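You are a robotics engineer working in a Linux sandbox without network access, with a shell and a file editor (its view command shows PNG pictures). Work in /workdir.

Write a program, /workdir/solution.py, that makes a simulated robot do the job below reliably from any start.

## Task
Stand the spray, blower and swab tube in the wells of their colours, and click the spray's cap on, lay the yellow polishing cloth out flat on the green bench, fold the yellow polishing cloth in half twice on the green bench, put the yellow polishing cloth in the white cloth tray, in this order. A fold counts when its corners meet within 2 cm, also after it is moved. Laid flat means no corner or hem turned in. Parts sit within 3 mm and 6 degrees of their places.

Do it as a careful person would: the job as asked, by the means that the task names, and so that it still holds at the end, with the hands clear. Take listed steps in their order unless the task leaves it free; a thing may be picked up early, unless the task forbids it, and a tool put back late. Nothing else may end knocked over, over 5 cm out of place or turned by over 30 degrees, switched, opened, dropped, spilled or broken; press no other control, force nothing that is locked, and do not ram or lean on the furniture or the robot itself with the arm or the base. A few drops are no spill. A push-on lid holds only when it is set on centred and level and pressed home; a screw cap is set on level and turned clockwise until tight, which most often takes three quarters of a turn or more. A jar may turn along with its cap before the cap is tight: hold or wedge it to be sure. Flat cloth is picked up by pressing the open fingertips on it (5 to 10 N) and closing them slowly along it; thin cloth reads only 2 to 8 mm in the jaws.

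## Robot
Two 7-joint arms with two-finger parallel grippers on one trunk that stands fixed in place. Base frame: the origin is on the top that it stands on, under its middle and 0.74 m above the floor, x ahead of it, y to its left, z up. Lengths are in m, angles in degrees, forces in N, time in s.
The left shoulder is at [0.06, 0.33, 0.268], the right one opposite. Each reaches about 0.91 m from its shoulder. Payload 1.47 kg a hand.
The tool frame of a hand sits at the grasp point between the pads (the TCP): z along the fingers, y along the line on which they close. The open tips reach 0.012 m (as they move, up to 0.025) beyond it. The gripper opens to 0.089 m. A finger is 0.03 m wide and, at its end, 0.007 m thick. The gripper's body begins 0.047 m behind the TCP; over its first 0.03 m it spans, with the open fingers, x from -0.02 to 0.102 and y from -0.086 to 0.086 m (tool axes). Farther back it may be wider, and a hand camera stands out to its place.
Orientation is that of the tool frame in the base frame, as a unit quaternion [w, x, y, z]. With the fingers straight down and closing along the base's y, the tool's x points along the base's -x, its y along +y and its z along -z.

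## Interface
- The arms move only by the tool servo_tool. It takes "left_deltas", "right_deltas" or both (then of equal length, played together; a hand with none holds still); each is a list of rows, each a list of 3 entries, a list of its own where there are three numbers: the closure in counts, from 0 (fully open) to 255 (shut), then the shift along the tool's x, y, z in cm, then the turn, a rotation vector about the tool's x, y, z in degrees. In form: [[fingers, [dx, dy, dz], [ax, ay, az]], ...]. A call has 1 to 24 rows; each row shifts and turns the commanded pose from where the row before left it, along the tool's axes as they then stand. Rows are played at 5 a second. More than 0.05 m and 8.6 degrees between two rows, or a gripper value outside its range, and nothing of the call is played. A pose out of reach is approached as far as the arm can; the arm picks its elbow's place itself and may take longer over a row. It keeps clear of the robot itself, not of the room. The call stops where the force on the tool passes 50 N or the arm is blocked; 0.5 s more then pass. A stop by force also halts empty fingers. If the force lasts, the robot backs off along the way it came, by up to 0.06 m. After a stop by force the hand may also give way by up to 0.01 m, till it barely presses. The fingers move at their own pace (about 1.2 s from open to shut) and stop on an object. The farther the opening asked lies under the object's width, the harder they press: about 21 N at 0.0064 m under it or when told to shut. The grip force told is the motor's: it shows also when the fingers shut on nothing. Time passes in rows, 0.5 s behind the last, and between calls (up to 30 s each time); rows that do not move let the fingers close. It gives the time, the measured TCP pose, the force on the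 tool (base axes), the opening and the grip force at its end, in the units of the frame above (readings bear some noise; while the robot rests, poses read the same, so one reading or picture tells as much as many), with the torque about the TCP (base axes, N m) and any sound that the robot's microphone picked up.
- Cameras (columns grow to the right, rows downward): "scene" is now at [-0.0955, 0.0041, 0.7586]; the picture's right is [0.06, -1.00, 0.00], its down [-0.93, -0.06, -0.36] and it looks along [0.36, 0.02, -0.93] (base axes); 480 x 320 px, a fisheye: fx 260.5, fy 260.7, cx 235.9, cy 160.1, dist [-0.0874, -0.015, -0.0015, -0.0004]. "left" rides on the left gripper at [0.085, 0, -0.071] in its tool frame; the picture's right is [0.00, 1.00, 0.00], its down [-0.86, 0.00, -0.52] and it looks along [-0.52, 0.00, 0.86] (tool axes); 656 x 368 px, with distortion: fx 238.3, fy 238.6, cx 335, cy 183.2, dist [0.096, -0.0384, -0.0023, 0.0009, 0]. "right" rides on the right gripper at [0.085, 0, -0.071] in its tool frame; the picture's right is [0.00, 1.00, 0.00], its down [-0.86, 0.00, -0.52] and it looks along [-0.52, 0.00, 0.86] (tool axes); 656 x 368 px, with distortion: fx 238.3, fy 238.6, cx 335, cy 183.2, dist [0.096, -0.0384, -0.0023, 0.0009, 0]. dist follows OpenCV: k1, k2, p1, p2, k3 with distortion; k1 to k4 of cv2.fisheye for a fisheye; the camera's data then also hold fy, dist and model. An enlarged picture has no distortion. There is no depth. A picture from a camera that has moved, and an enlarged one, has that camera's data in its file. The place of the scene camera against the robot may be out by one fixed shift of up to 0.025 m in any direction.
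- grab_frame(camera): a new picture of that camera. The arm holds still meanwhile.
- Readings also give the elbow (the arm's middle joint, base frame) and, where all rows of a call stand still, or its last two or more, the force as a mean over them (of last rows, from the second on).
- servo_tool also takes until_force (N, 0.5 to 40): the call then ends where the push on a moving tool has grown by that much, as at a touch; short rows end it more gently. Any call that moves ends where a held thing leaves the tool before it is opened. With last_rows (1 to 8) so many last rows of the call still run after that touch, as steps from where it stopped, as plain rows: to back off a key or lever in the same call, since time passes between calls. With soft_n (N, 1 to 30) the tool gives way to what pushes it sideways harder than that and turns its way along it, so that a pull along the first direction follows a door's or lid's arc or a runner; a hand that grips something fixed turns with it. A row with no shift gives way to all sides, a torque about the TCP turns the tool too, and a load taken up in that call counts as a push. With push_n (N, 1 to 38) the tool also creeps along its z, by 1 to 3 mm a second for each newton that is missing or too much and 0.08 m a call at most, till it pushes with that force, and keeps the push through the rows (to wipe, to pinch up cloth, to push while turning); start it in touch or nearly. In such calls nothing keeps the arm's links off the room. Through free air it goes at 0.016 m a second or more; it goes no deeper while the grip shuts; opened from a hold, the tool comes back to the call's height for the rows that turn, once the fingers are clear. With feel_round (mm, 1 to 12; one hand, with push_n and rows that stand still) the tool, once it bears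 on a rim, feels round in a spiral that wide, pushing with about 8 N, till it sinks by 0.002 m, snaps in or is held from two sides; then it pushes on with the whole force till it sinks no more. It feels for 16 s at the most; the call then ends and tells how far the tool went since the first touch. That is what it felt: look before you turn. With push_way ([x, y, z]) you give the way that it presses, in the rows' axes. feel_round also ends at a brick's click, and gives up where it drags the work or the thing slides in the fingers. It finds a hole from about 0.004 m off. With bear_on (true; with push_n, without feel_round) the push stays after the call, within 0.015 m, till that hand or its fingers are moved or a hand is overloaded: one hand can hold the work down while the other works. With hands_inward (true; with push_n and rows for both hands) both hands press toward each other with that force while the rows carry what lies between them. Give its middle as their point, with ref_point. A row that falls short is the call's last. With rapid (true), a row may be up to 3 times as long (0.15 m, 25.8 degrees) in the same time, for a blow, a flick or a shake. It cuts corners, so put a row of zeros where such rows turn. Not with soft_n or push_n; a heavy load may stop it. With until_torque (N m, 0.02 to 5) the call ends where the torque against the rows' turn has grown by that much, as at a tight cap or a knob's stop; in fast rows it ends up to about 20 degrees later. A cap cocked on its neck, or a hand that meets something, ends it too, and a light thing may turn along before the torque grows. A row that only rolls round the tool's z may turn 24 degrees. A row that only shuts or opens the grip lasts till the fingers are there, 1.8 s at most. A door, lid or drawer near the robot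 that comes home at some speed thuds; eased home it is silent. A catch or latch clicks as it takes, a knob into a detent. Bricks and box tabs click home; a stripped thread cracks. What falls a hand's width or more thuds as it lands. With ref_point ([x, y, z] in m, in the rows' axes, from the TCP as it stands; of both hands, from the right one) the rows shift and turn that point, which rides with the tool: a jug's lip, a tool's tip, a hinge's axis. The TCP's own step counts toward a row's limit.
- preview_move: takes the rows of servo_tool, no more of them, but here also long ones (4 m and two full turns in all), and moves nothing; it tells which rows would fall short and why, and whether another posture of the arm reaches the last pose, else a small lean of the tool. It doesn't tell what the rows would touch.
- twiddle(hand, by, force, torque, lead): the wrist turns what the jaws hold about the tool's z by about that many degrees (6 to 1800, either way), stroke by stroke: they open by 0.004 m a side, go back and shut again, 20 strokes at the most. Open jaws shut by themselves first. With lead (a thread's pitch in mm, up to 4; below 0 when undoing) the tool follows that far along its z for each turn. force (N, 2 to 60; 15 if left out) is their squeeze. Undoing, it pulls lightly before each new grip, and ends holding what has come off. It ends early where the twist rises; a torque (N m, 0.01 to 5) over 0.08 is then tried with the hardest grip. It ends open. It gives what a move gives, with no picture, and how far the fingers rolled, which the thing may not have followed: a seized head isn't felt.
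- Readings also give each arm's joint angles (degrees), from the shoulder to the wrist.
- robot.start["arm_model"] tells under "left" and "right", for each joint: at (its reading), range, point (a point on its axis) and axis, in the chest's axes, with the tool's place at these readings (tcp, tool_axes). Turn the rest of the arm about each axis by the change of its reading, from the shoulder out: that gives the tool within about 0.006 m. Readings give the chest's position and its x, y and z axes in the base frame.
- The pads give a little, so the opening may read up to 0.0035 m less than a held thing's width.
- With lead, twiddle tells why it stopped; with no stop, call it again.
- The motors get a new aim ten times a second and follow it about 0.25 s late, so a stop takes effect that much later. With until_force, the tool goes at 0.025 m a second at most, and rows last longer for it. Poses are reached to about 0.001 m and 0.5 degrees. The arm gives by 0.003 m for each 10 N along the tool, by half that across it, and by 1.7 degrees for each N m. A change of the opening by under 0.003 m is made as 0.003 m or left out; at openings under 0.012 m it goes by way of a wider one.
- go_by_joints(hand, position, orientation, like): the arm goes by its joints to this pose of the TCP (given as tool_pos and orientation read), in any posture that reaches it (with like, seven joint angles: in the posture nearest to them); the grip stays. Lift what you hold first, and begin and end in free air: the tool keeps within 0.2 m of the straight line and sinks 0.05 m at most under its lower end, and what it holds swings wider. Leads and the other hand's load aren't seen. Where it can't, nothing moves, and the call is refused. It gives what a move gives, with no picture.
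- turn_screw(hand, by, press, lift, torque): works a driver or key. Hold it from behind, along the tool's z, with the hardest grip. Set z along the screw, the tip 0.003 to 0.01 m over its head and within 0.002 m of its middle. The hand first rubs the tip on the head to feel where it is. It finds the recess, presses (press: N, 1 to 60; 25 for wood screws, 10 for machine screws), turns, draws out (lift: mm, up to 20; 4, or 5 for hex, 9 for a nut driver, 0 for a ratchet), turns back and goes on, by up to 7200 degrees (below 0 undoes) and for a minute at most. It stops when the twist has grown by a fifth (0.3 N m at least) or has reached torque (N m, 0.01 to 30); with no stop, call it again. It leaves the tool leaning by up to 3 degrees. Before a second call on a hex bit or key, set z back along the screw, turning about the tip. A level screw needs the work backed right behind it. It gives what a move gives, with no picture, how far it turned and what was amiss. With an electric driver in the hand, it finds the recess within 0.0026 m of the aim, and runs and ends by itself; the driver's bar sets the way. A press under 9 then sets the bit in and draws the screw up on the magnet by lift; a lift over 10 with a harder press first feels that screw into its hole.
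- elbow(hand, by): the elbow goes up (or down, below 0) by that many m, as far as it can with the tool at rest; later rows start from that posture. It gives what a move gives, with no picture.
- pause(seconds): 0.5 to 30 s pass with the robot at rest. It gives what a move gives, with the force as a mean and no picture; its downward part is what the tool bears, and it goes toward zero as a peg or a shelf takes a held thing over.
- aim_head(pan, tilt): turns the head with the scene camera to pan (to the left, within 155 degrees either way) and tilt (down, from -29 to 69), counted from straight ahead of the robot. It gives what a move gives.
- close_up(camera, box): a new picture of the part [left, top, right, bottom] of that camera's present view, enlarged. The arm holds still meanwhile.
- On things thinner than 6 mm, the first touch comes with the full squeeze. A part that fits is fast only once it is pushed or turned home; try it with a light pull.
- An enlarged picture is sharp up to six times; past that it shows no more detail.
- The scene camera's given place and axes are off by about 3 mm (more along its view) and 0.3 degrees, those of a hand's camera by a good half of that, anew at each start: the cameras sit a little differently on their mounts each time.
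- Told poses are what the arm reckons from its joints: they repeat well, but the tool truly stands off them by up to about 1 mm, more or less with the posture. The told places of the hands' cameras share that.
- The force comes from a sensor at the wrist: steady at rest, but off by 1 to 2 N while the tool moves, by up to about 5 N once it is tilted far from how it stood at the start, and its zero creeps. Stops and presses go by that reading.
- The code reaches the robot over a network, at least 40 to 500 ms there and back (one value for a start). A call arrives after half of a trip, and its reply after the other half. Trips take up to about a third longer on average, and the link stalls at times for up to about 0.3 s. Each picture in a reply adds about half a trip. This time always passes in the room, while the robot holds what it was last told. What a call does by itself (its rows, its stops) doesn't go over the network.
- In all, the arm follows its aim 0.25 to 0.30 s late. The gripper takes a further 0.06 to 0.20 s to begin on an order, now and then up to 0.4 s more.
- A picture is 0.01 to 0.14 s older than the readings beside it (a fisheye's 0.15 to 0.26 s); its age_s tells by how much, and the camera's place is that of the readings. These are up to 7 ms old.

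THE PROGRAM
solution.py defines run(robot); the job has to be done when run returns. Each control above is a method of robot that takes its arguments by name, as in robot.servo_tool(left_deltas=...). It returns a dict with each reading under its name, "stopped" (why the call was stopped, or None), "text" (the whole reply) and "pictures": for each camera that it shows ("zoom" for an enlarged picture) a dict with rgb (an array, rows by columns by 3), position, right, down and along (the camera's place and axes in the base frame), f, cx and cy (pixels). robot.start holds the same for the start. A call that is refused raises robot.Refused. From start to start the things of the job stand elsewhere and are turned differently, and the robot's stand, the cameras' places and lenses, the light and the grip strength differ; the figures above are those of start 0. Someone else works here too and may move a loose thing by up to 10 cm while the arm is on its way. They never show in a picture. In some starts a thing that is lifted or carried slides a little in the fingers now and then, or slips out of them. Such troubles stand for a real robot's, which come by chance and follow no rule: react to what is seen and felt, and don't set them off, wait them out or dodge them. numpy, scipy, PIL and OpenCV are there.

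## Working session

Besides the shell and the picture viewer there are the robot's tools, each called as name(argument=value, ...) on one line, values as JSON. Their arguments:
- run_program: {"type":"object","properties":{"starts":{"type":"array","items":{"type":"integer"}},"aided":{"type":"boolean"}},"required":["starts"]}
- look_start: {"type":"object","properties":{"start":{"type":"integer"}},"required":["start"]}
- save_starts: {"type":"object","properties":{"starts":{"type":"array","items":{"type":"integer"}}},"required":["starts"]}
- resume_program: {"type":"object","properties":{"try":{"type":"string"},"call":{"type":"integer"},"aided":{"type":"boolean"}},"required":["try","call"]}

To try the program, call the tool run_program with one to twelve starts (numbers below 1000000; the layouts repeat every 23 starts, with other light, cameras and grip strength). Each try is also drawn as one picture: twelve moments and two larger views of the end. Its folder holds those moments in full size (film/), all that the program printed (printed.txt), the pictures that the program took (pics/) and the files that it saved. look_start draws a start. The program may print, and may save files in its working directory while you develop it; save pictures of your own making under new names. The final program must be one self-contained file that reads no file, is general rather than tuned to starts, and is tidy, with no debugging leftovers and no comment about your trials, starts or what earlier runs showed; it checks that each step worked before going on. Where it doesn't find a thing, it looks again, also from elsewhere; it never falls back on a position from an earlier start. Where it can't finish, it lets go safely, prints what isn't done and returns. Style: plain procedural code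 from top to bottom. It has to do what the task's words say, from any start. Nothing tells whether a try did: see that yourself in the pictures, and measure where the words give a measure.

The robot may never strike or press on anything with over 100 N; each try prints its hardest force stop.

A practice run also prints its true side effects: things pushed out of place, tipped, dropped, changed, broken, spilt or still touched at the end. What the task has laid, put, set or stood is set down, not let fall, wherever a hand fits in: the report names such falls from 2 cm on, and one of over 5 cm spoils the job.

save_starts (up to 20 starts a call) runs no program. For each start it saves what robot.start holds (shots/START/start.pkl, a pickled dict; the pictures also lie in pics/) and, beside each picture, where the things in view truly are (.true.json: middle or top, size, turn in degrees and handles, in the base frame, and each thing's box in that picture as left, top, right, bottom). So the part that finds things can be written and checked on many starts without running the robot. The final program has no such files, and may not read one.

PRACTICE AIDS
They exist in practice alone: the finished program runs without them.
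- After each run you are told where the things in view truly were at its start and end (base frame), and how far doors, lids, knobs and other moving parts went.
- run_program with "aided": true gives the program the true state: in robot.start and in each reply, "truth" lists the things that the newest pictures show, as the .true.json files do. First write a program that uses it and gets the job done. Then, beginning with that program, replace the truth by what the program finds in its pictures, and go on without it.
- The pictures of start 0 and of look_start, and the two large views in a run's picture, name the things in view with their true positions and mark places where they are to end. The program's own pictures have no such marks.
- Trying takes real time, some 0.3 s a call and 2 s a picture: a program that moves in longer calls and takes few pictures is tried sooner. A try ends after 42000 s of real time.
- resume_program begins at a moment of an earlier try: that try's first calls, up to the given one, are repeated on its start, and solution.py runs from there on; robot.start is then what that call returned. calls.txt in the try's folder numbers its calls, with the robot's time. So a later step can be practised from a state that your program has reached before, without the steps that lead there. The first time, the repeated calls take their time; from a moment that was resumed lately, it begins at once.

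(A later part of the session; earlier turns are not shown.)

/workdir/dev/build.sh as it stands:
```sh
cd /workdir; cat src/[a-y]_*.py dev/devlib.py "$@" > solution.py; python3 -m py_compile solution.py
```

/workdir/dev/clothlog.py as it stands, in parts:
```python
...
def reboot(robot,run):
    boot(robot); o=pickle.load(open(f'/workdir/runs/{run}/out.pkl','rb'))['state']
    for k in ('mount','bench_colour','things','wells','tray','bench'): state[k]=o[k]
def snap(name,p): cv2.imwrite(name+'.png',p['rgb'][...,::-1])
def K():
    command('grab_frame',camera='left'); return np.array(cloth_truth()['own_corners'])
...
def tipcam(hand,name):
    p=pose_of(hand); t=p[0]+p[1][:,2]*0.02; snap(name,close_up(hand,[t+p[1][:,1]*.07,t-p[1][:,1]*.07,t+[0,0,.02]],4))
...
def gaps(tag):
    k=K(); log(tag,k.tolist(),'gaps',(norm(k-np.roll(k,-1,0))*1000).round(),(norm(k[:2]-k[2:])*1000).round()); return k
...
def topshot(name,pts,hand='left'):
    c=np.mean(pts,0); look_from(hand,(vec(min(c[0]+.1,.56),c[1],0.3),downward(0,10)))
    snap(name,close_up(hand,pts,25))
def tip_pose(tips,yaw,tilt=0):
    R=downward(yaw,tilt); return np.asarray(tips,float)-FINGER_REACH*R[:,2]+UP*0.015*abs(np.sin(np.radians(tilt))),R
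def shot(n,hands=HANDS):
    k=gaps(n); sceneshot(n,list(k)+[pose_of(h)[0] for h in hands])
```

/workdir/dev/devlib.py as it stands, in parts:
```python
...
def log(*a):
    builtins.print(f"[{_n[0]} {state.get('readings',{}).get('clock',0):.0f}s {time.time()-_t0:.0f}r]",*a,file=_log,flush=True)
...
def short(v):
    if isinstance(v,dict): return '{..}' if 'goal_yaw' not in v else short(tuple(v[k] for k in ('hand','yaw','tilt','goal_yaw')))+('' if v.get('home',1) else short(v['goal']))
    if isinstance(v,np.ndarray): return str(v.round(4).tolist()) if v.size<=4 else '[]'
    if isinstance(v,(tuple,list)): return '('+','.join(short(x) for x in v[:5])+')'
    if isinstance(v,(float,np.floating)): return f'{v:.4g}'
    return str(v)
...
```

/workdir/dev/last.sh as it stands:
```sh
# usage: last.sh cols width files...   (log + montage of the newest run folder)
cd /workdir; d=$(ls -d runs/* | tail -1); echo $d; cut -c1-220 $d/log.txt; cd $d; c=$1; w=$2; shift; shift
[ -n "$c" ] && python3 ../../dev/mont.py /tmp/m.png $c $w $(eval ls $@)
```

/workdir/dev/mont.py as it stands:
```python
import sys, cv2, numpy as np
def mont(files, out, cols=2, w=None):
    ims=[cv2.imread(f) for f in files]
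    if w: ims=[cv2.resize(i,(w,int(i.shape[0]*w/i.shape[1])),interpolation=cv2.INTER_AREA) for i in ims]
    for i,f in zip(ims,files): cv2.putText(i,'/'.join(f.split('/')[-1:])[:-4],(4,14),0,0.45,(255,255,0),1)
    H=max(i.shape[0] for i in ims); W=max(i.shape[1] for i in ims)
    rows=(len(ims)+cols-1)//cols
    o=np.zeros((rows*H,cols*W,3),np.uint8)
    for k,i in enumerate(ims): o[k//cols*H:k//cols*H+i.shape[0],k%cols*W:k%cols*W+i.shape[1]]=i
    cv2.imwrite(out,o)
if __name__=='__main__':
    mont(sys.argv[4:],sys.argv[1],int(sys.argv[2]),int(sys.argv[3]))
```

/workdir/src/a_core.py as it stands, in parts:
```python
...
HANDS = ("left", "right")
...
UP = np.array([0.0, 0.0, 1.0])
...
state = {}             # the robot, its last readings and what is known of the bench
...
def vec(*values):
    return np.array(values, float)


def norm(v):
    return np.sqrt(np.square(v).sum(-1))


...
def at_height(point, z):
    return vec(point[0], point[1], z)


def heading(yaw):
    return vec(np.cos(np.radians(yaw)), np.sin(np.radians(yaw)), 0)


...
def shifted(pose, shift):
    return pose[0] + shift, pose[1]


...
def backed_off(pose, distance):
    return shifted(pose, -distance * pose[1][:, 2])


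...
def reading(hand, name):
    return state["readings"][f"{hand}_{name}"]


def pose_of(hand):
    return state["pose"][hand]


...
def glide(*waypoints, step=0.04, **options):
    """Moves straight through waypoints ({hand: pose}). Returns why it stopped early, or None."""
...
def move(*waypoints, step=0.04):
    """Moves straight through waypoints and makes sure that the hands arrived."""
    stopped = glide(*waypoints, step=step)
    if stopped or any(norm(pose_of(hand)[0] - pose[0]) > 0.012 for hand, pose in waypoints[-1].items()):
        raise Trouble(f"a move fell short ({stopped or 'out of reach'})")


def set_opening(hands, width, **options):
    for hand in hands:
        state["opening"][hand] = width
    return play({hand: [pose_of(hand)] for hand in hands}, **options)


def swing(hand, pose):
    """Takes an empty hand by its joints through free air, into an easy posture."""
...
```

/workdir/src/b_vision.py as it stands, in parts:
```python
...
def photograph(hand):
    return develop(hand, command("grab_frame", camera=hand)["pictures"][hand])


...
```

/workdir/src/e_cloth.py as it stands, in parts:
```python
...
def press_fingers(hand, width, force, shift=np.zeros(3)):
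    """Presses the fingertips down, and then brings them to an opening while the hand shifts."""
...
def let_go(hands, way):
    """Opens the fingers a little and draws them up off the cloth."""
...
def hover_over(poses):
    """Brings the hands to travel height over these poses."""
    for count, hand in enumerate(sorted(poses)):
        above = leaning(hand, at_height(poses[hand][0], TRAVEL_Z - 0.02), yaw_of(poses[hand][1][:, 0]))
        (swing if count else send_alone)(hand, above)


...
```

```bash
cd /workdir; sh dev/last.sh 5 380 '[a-h].png d2.png'
```

```text
runs/037_start6
[5 213s 43r] w 0.0049
[6 213s 46r] pinched [[0.412, -0.038, 0.001], [0.407, -0.033, 0.003], [0.411, 0.329, 0.009], [0.413, 0.323, 0.008]] gaps [  7. 362.   6. 361.] [367. 356.]
[8 216s 62r] a [[0.415, -0.032, 0.002], [0.411, -0.023, 0.005], [0.411, 0.322, 0.009], [0.413, 0.319, 0.007]] gaps [ 10. 345.   4. 351.] [354. 342.]
[14 227s 115r] None [0.3993 0.1464 0.0305]
[16 231s 140r] w 0.0035
[17 231s 143r] d [[0.41, -0.025, 0.003], [0.405, -0.01, 0.007], [0.397, 0.305, 0.004], [0.411, 0.316, 0.008]] gaps [ 16. 315.  18. 341.] [330. 326.]
[21 237s 178r] None
[22 237s 181r] e [[0.402, 0.237, 0.032], [0.393, 0.239, 0.058], [0.395, 0.247, 0.049], [0.408, 0.249, 0.033]] gaps [28. 12. 21. 13.] [21. 31.]
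[25 241s 204r] None
[26 241s 206r] f [[0.399, 0.232, 0.001], [0.4, 0.188, 0.001], [0.388, 0.236, 0.001], [0.404, 0.245, 0.003]] gaps [44. 49. 18. 14.] [12. 57.]
[29 246s 235r] None
[30 246s 240r] g [[0.392, 0.182, 0.001], [0.382, 0.145, 0.002], [0.382, 0.17, 0.003], [0.397, 0.183, 0.009]] gaps [38. 25. 21.  9.] [16. 41.]
[36 253s 278r] end [[0.392, 0.182, 0.001], [0.382, 0.145, 0.002], [0.382, 0.17, 0.003], [0.398, 0.183, 0.009]] gaps [38. 25. 21. 10.] [16. 42.]
```

View /tmp/m.png

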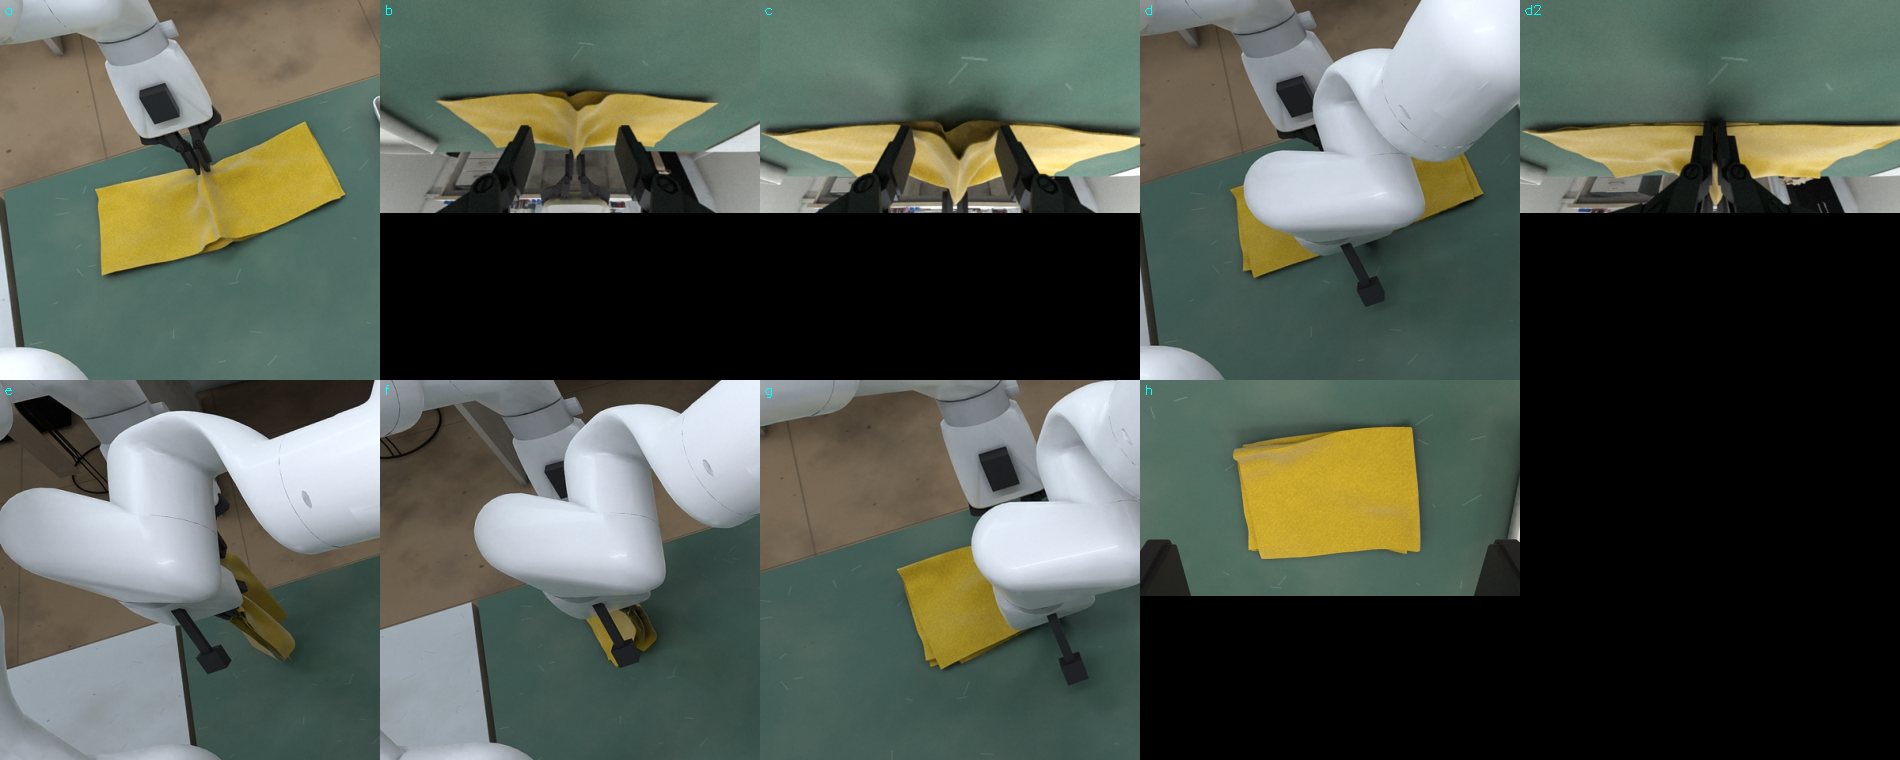

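```bash
cd /workdir
cat > dev/e18.py <<'EOF'
def edge_pinch(hand,spot,yaw,tilt,inward,opening=0.04):
    pose=tip_pose(spot+0.004*UP,yaw,tilt)
    state['opening'][hand]=opening
    move({hand:shifted(pose,0.03*UP)}); glide({hand:pose},step=0.008); tipcam(hand,'a'+hand)
    press_fingers(hand,0,7); log('w',hand,reading(hand,'width')); gaps('pinched'); tipcam(hand,'b'+hand)
def run(robot):
    reboot(robot,'028_start6')
    k=K(); c=at_height(k[0],0); T=-20; y=heading(90)
    far=c+[0.143-0.022,0.013,0]; near=c+[0.018,0.013,0]
    hover_over({'left':tip_pose(far,0)})
    edge_pinch('left',far,0,0,y)
    move({'left':tip_pose(far+0.002*UP,0,-30)},step=0.01)
    swing('right',tip_pose(near+[-.08,0,.2],180,T))
    k=K(); near=at_height(k[0],0)+[0.018,0.013,0]
    edge_pinch('right',near,180,0,y)
    half=norm(far-near)/2; mid=(far+near)/2
    P=lambda m,yaw:{'left':tip_pose(m+half*heading(yaw),yaw,T),'right':tip_pose(m-half*heading(yaw),yaw+180,T)}
    log(glide(P(mid+.03*UP,0),step=0.01)); shot('c')
    Y=0.12; F=0.6; L=0.374-0.033
    log(glide(P(mid+[0,.06,.18],0),P(vec(.47,Y,.36),10),P(vec(.5,Y,.37),50),P(vec(F+.05,Y,.37),90),step=0.03)); shot('d')
    log(glide(P(vec(F+.05,Y,L-.05),90),P(vec(F-.02,Y,L-.08),90),P(vec(F-.2,Y,.16),90),step=0.025)); shot('e')
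    log(glide(P(vec(F-.29,Y,.13),90),step=0.025)); shot('f')
    k=K(); t=(k[2]+k[3])/2; Y=t[1]
    log(glide(P(vec(t[0]-.17,Y,.15),90),P(vec(t[0]-.08,Y,.11),90),step=0.025)); k=gaps('arc'); snap('g',photograph('left'))
    t=(k[2]+k[3])/2
    log(glide(P(vec(t[0]-.045,Y,.05),90),P(vec(t[0]-.03,Y,.007),90),step=0.015)); shot('h')
    set_opening(HANDS,0.025); glide({h:shifted(pose_of(h),vec(.008,0,.04)) for h in HANDS},step=0.012); glide({h:backed_off(pose_of(h),0.12) for h in HANDS})
    k=gaps('end'); topshot('i',[k[0]+[a,b,0] for a in (.01,-.21) for b in (-.02,.16)])
EOF
sh dev/build.sh dev/clothlog.py dev/e18.py
```

```text
(no output)
```

resume_program(try="028_start6", call=76, aided=true)

```text
start 6: the program ran to its end; ended at 271 s after 51 calls; force stops 0; side effects: none; picture: runs/038_start6/film.png
truly, at the start (base frame, m): dust blower middle [0.415, -0.375, 0.063], turned 36.0 degrees; swab tube middle [0.543, -0.376, 0.045], turned 139.0 degrees; spray cap middle [0.154, -0.214, 0.015], turned -44.0 degrees; yellow polishing cloth middle [0.298, 0.138, 0.019], its own corners [[0.346, 0.118, 0.001], [0.392, 0.181, 0.006], [0.191, 0.151, 0.003], [0.254, 0.013, 0.001]], 25% lying open; green bench top [0.21, 0.0, 0.0], turned 90.0 degrees; white cloth tray top [0.43, -0.22, 0.004], turned 90.0 degrees; white cloth tray middle [0.43, -0.22, 0.013], turned 90.0 degrees
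truly, at the end (base frame, m): cleaner spray middle [0.263, -0.387, 0.055], turned 149.0 degrees; dust blower middle [0.415, -0.375, 0.063], turned 36.0 degrees; swab tube middle [0.543, -0.376, 0.045], turned 139.0 degrees; spray cap middle [0.154, -0.214, 0.015], turned -44.0 degrees; yellow polishing cloth middle [0.422, 0.087, 0.01], its own corners [[0.439, 0.091, 0.006], [0.325, 0.029, 0.004], [0.522, 0.041, 0.001], [0.591, 0.062, 0.001]], 33% lying open; green bench top [0.21, 0.0, 0.0], turned 90.0 degrees; white cloth tray top [0.43, -0.22, 0.004], turned 90.0 degrees; white cloth tray middle [0.43, -0.22, 0.013], turned 90.0 degrees
```

```bash
cd /workdir; sh dev/last.sh 4 400 '[ab][lr]*.png [c-i].png'
```

```text
runs/038_start6
[6 209s 27r] w left 0.0032
[7 209s 31r] pinched [[0.421, -0.067, 0.001], [0.417, -0.06, 0.002], [0.394, 0.314, 0.009], [0.397, 0.308, 0.007]] gaps [  8. 375.   7. 376.] [382. 369.]
[15 224s 160r] w right 0.002
[16 224s 165r] pinched [[0.446, -0.074, 0.001], [0.444, -0.056, 0.001], [0.387, 0.296, 0.007], [0.39, 0.291, 0.005]] gaps [ 18. 357.   6. 369.] [375. 351.]
[18 227s 190r] None
[19 227s 193r] c [[0.454, -0.078, 0.001], [0.439, -0.047, 0.023], [0.39, 0.292, 0.007], [0.393, 0.287, 0.006]] gaps [ 41. 343.   6. 370.] [376. 338.]
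[23 237s 266r] None
[24 237s 270r] d [[0.648, 0.135, 0.344], [0.545, 0.08, 0.369], [0.605, 0.069, 0.034], [0.611, 0.086, 0.029]] gaps [119. 341.  19. 321.] [320. 346.]
[27 240s 291r] None
[28 240s 294r] e [[0.649, 0.138, 0.314], [0.546, 0.08, 0.366], [0.552, 0.058, 0.021], [0.589, 0.067, 0.02]] gaps [129. 346.  38. 308.] [319. 349.]
[31 246s 343r] None
[32 246s 347r] f [[0.334, 0.149, 0.075], [0.307, 0.072, 0.13], [0.522, 0.041, 0.001], [0.588, 0.057, 0.001]] gaps [ 98. 253.  68. 280.] [229. 310.]
[36 251s 381r] None
[37 251s 386r] arc [[0.409, 0.092, 0.1], [0.374, 0.014, 0.144], [0.522, 0.041, 0.001], [0.591, 0.06, 0.001]] gaps [ 96. 208.  72. 210.] [159. 264.]
[39 253s 403r] None
[40 253s 407r] h [[0.415, 0.095, 0.091], [0.376, 0.014, 0.142], [0.522, 0.041, 0.001], [0.591, 0.06, 0.001]] gaps [103. 205.  72. 201.] [150. 261.]
[46 260s 433r] end [[0.439, 0.091, 0.006], [0.325, 0.029, 0.004], [0.522, 0.041, 0.001], [0.591, 0.062, 0.001]] gaps [130. 197.  72. 155.] [ 97. 268.]
```

View /tmp/m.png

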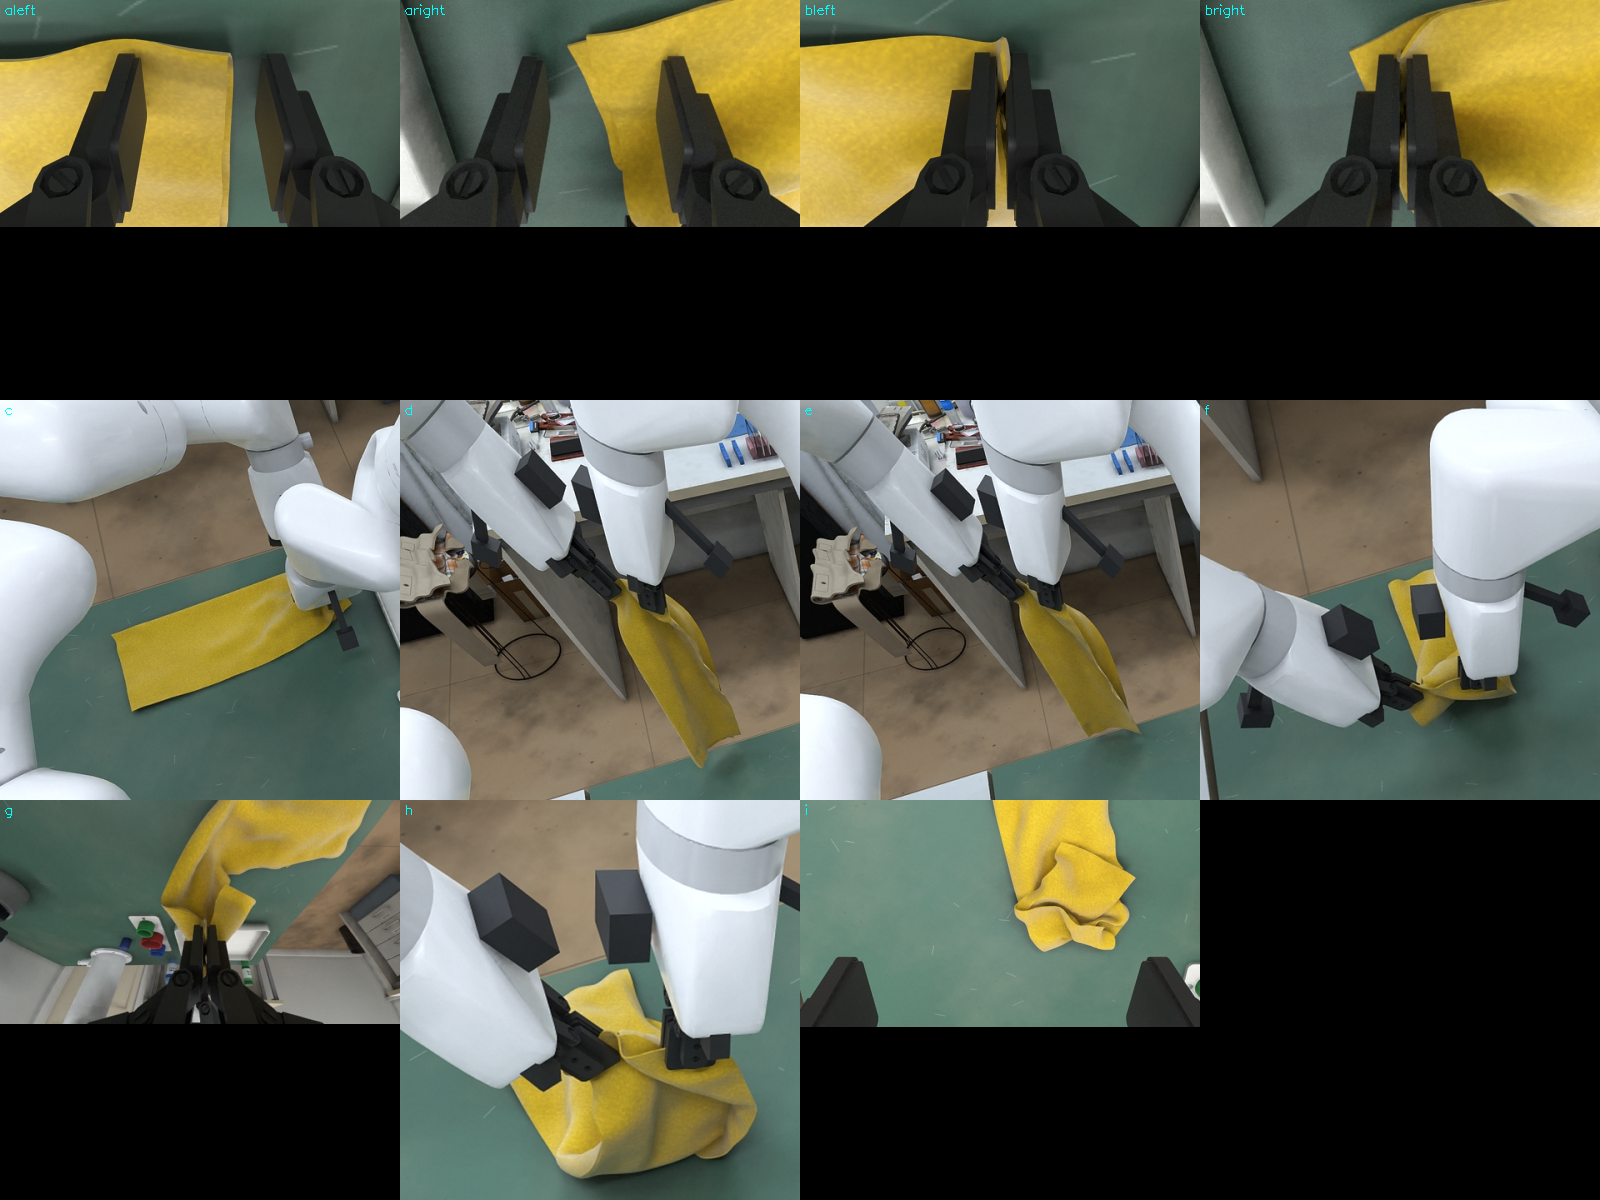

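```bash
cd /workdir
cat > dev/e18.py <<'EOF'
OFF=0.04; W=0.04; YAW=-90; TILT=0
def run(robot):
    reboot(robot,'028_start6')
    k=K(); c=at_height(k.mean(0)+[0.072,0,0],0); hand='left'; F=0.6; Y=0.2
    spot=c+[OFF,0,0]; pose=tip_pose(spot+0.005*UP,0)
    state['opening'][hand]=W
    hover_over({hand:pose}); move({hand:shifted(pose,0.02*UP)}); glide({hand:pose},step=0.006)
    press_fingers(hand,0,6); log('w',reading(hand,'width')); gaps('pinched')
    P=lambda x,z,yaw=YAW:{hand:tip_pose([x,Y,z],yaw,TILT)}
    move({hand:shifted(pose,0.08*UP)},P(.51,.22,0),P(F+.05,.22),step=0.025); shot('a',[hand])
    move(P(F+.05,.08),P(F,.05),step=0.025); shot('b',[hand])
    move(P(F-.07,.04),step=0.025); shot('c',[hand])
    move(P(F-.15,.03),step=0.025); shot('d',[hand])
    move(P(F-.24,.008),step=0.025); shot('e',[hand])
    let_go([hand],heading(180)); gaps('end'); topshot('h',[vec(F-a,Y+b,0) for a in (.02,.27) for b in (-.12,.12)])
EOF
sh dev/build.sh dev/clothlog.py dev/e18.py
```

```text
(no output)
```

resume_program(try="028_start6", call=76, aided=true)

```text
start 6: the program ran to its end; ended at 249 s after 34 calls; force stops 0; side effects: none; picture: runs/039_start6/film.png
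truly, at the start (base frame, m): dust blower middle [0.415, -0.375, 0.063], turned 36.0 degrees; swab tube middle [0.543, -0.376, 0.045], turned 139.0 degrees; spray cap middle [0.154, -0.214, 0.015], turned -44.0 degrees; yellow polishing cloth middle [0.298, 0.138, 0.019], its own corners [[0.346, 0.118, 0.001], [0.392, 0.181, 0.006], [0.191, 0.151, 0.003], [0.254, 0.013, 0.001]], 25% lying open; green bench top [0.21, 0.0, 0.0], turned 90.0 degrees; white cloth tray top [0.43, -0.22, 0.004], turned 90.0 degrees; white cloth tray middle [0.43, -0.22, 0.013], turned 90.0 degrees
truly, at the end (base frame, m): cleaner spray middle [0.263, -0.387, 0.055], turned 149.0 degrees; dust blower middle [0.415, -0.375, 0.063], turned 36.0 degrees; swab tube middle [0.543, -0.376, 0.045], turned 139.0 degrees; spray cap middle [0.154, -0.214, 0.015], turned -44.0 degrees; yellow polishing cloth middle [0.455, 0.193, 0.005], its own corners [[0.572, 0.183, 0.001], [0.558, 0.228, 0.001], [0.565, 0.223, 0.001], [0.571, 0.181, 0.013]], 28% lying open; green bench top [0.21, 0.0, 0.0], turned 90.0 degrees; white cloth tray top [0.43, -0.22, 0.004], turned 90.0 degrees; white cloth tray middle [0.43, -0.22, 0.013], turned 90.0 degrees
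```

```bash
cd /workdir; sh dev/last.sh 6 300 '[a-h].png'
```

```text
runs/039_start6
[5 213s 34r] w 0.0043
[6 213s 36r] pinched [[0.412, -0.037, 0.001], [0.407, -0.032, 0.003], [0.405, 0.325, 0.01], [0.408, 0.318, 0.008]] gaps [  7. 357.   8. 355.] [362. 350.]
[8 220s 63r] a [[0.627, 0.176, -0.006], [0.63, 0.22, 0.009], [0.631, 0.213, 0.003], [0.644, 0.178, -0.003]] gaps [47.  9. 38. 17.] [38. 46.]
[12 225s 84r] b [[0.611, 0.168, -0.168], [0.616, 0.219, -0.155], [0.621, 0.206, -0.161], [0.628, 0.166, -0.164]] gaps [53. 15. 41. 18.] [40. 55.]
[16 228s 102r] c [[0.622, 0.187, -0.119], [0.621, 0.229, -0.106], [0.636, 0.228, -0.107], [0.641, 0.185, -0.115]] gaps [44. 15. 44. 20.] [45. 49.]
[20 232s 120r] d [[0.64, 0.192, -0.033], [0.639, 0.236, -0.017], [0.642, 0.23, -0.018], [0.655, 0.191, -0.016]] gaps [47.  7. 41. 23.] [41. 48.]
[24 235s 139r] e [[0.572, 0.183, 0.001], [0.558, 0.228, 0.001], [0.565, 0.223, 0.001], [0.571, 0.181, 0.013]] gaps [47.  9. 44. 12.] [41. 50.]
[30 242s 161r] end [[0.572, 0.183, 0.001], [0.558, 0.228, 0.001], [0.565, 0.223, 0.001], [0.571, 0.181, 0.013]] gaps [47.  9. 44. 12.] [41. 50.]
```

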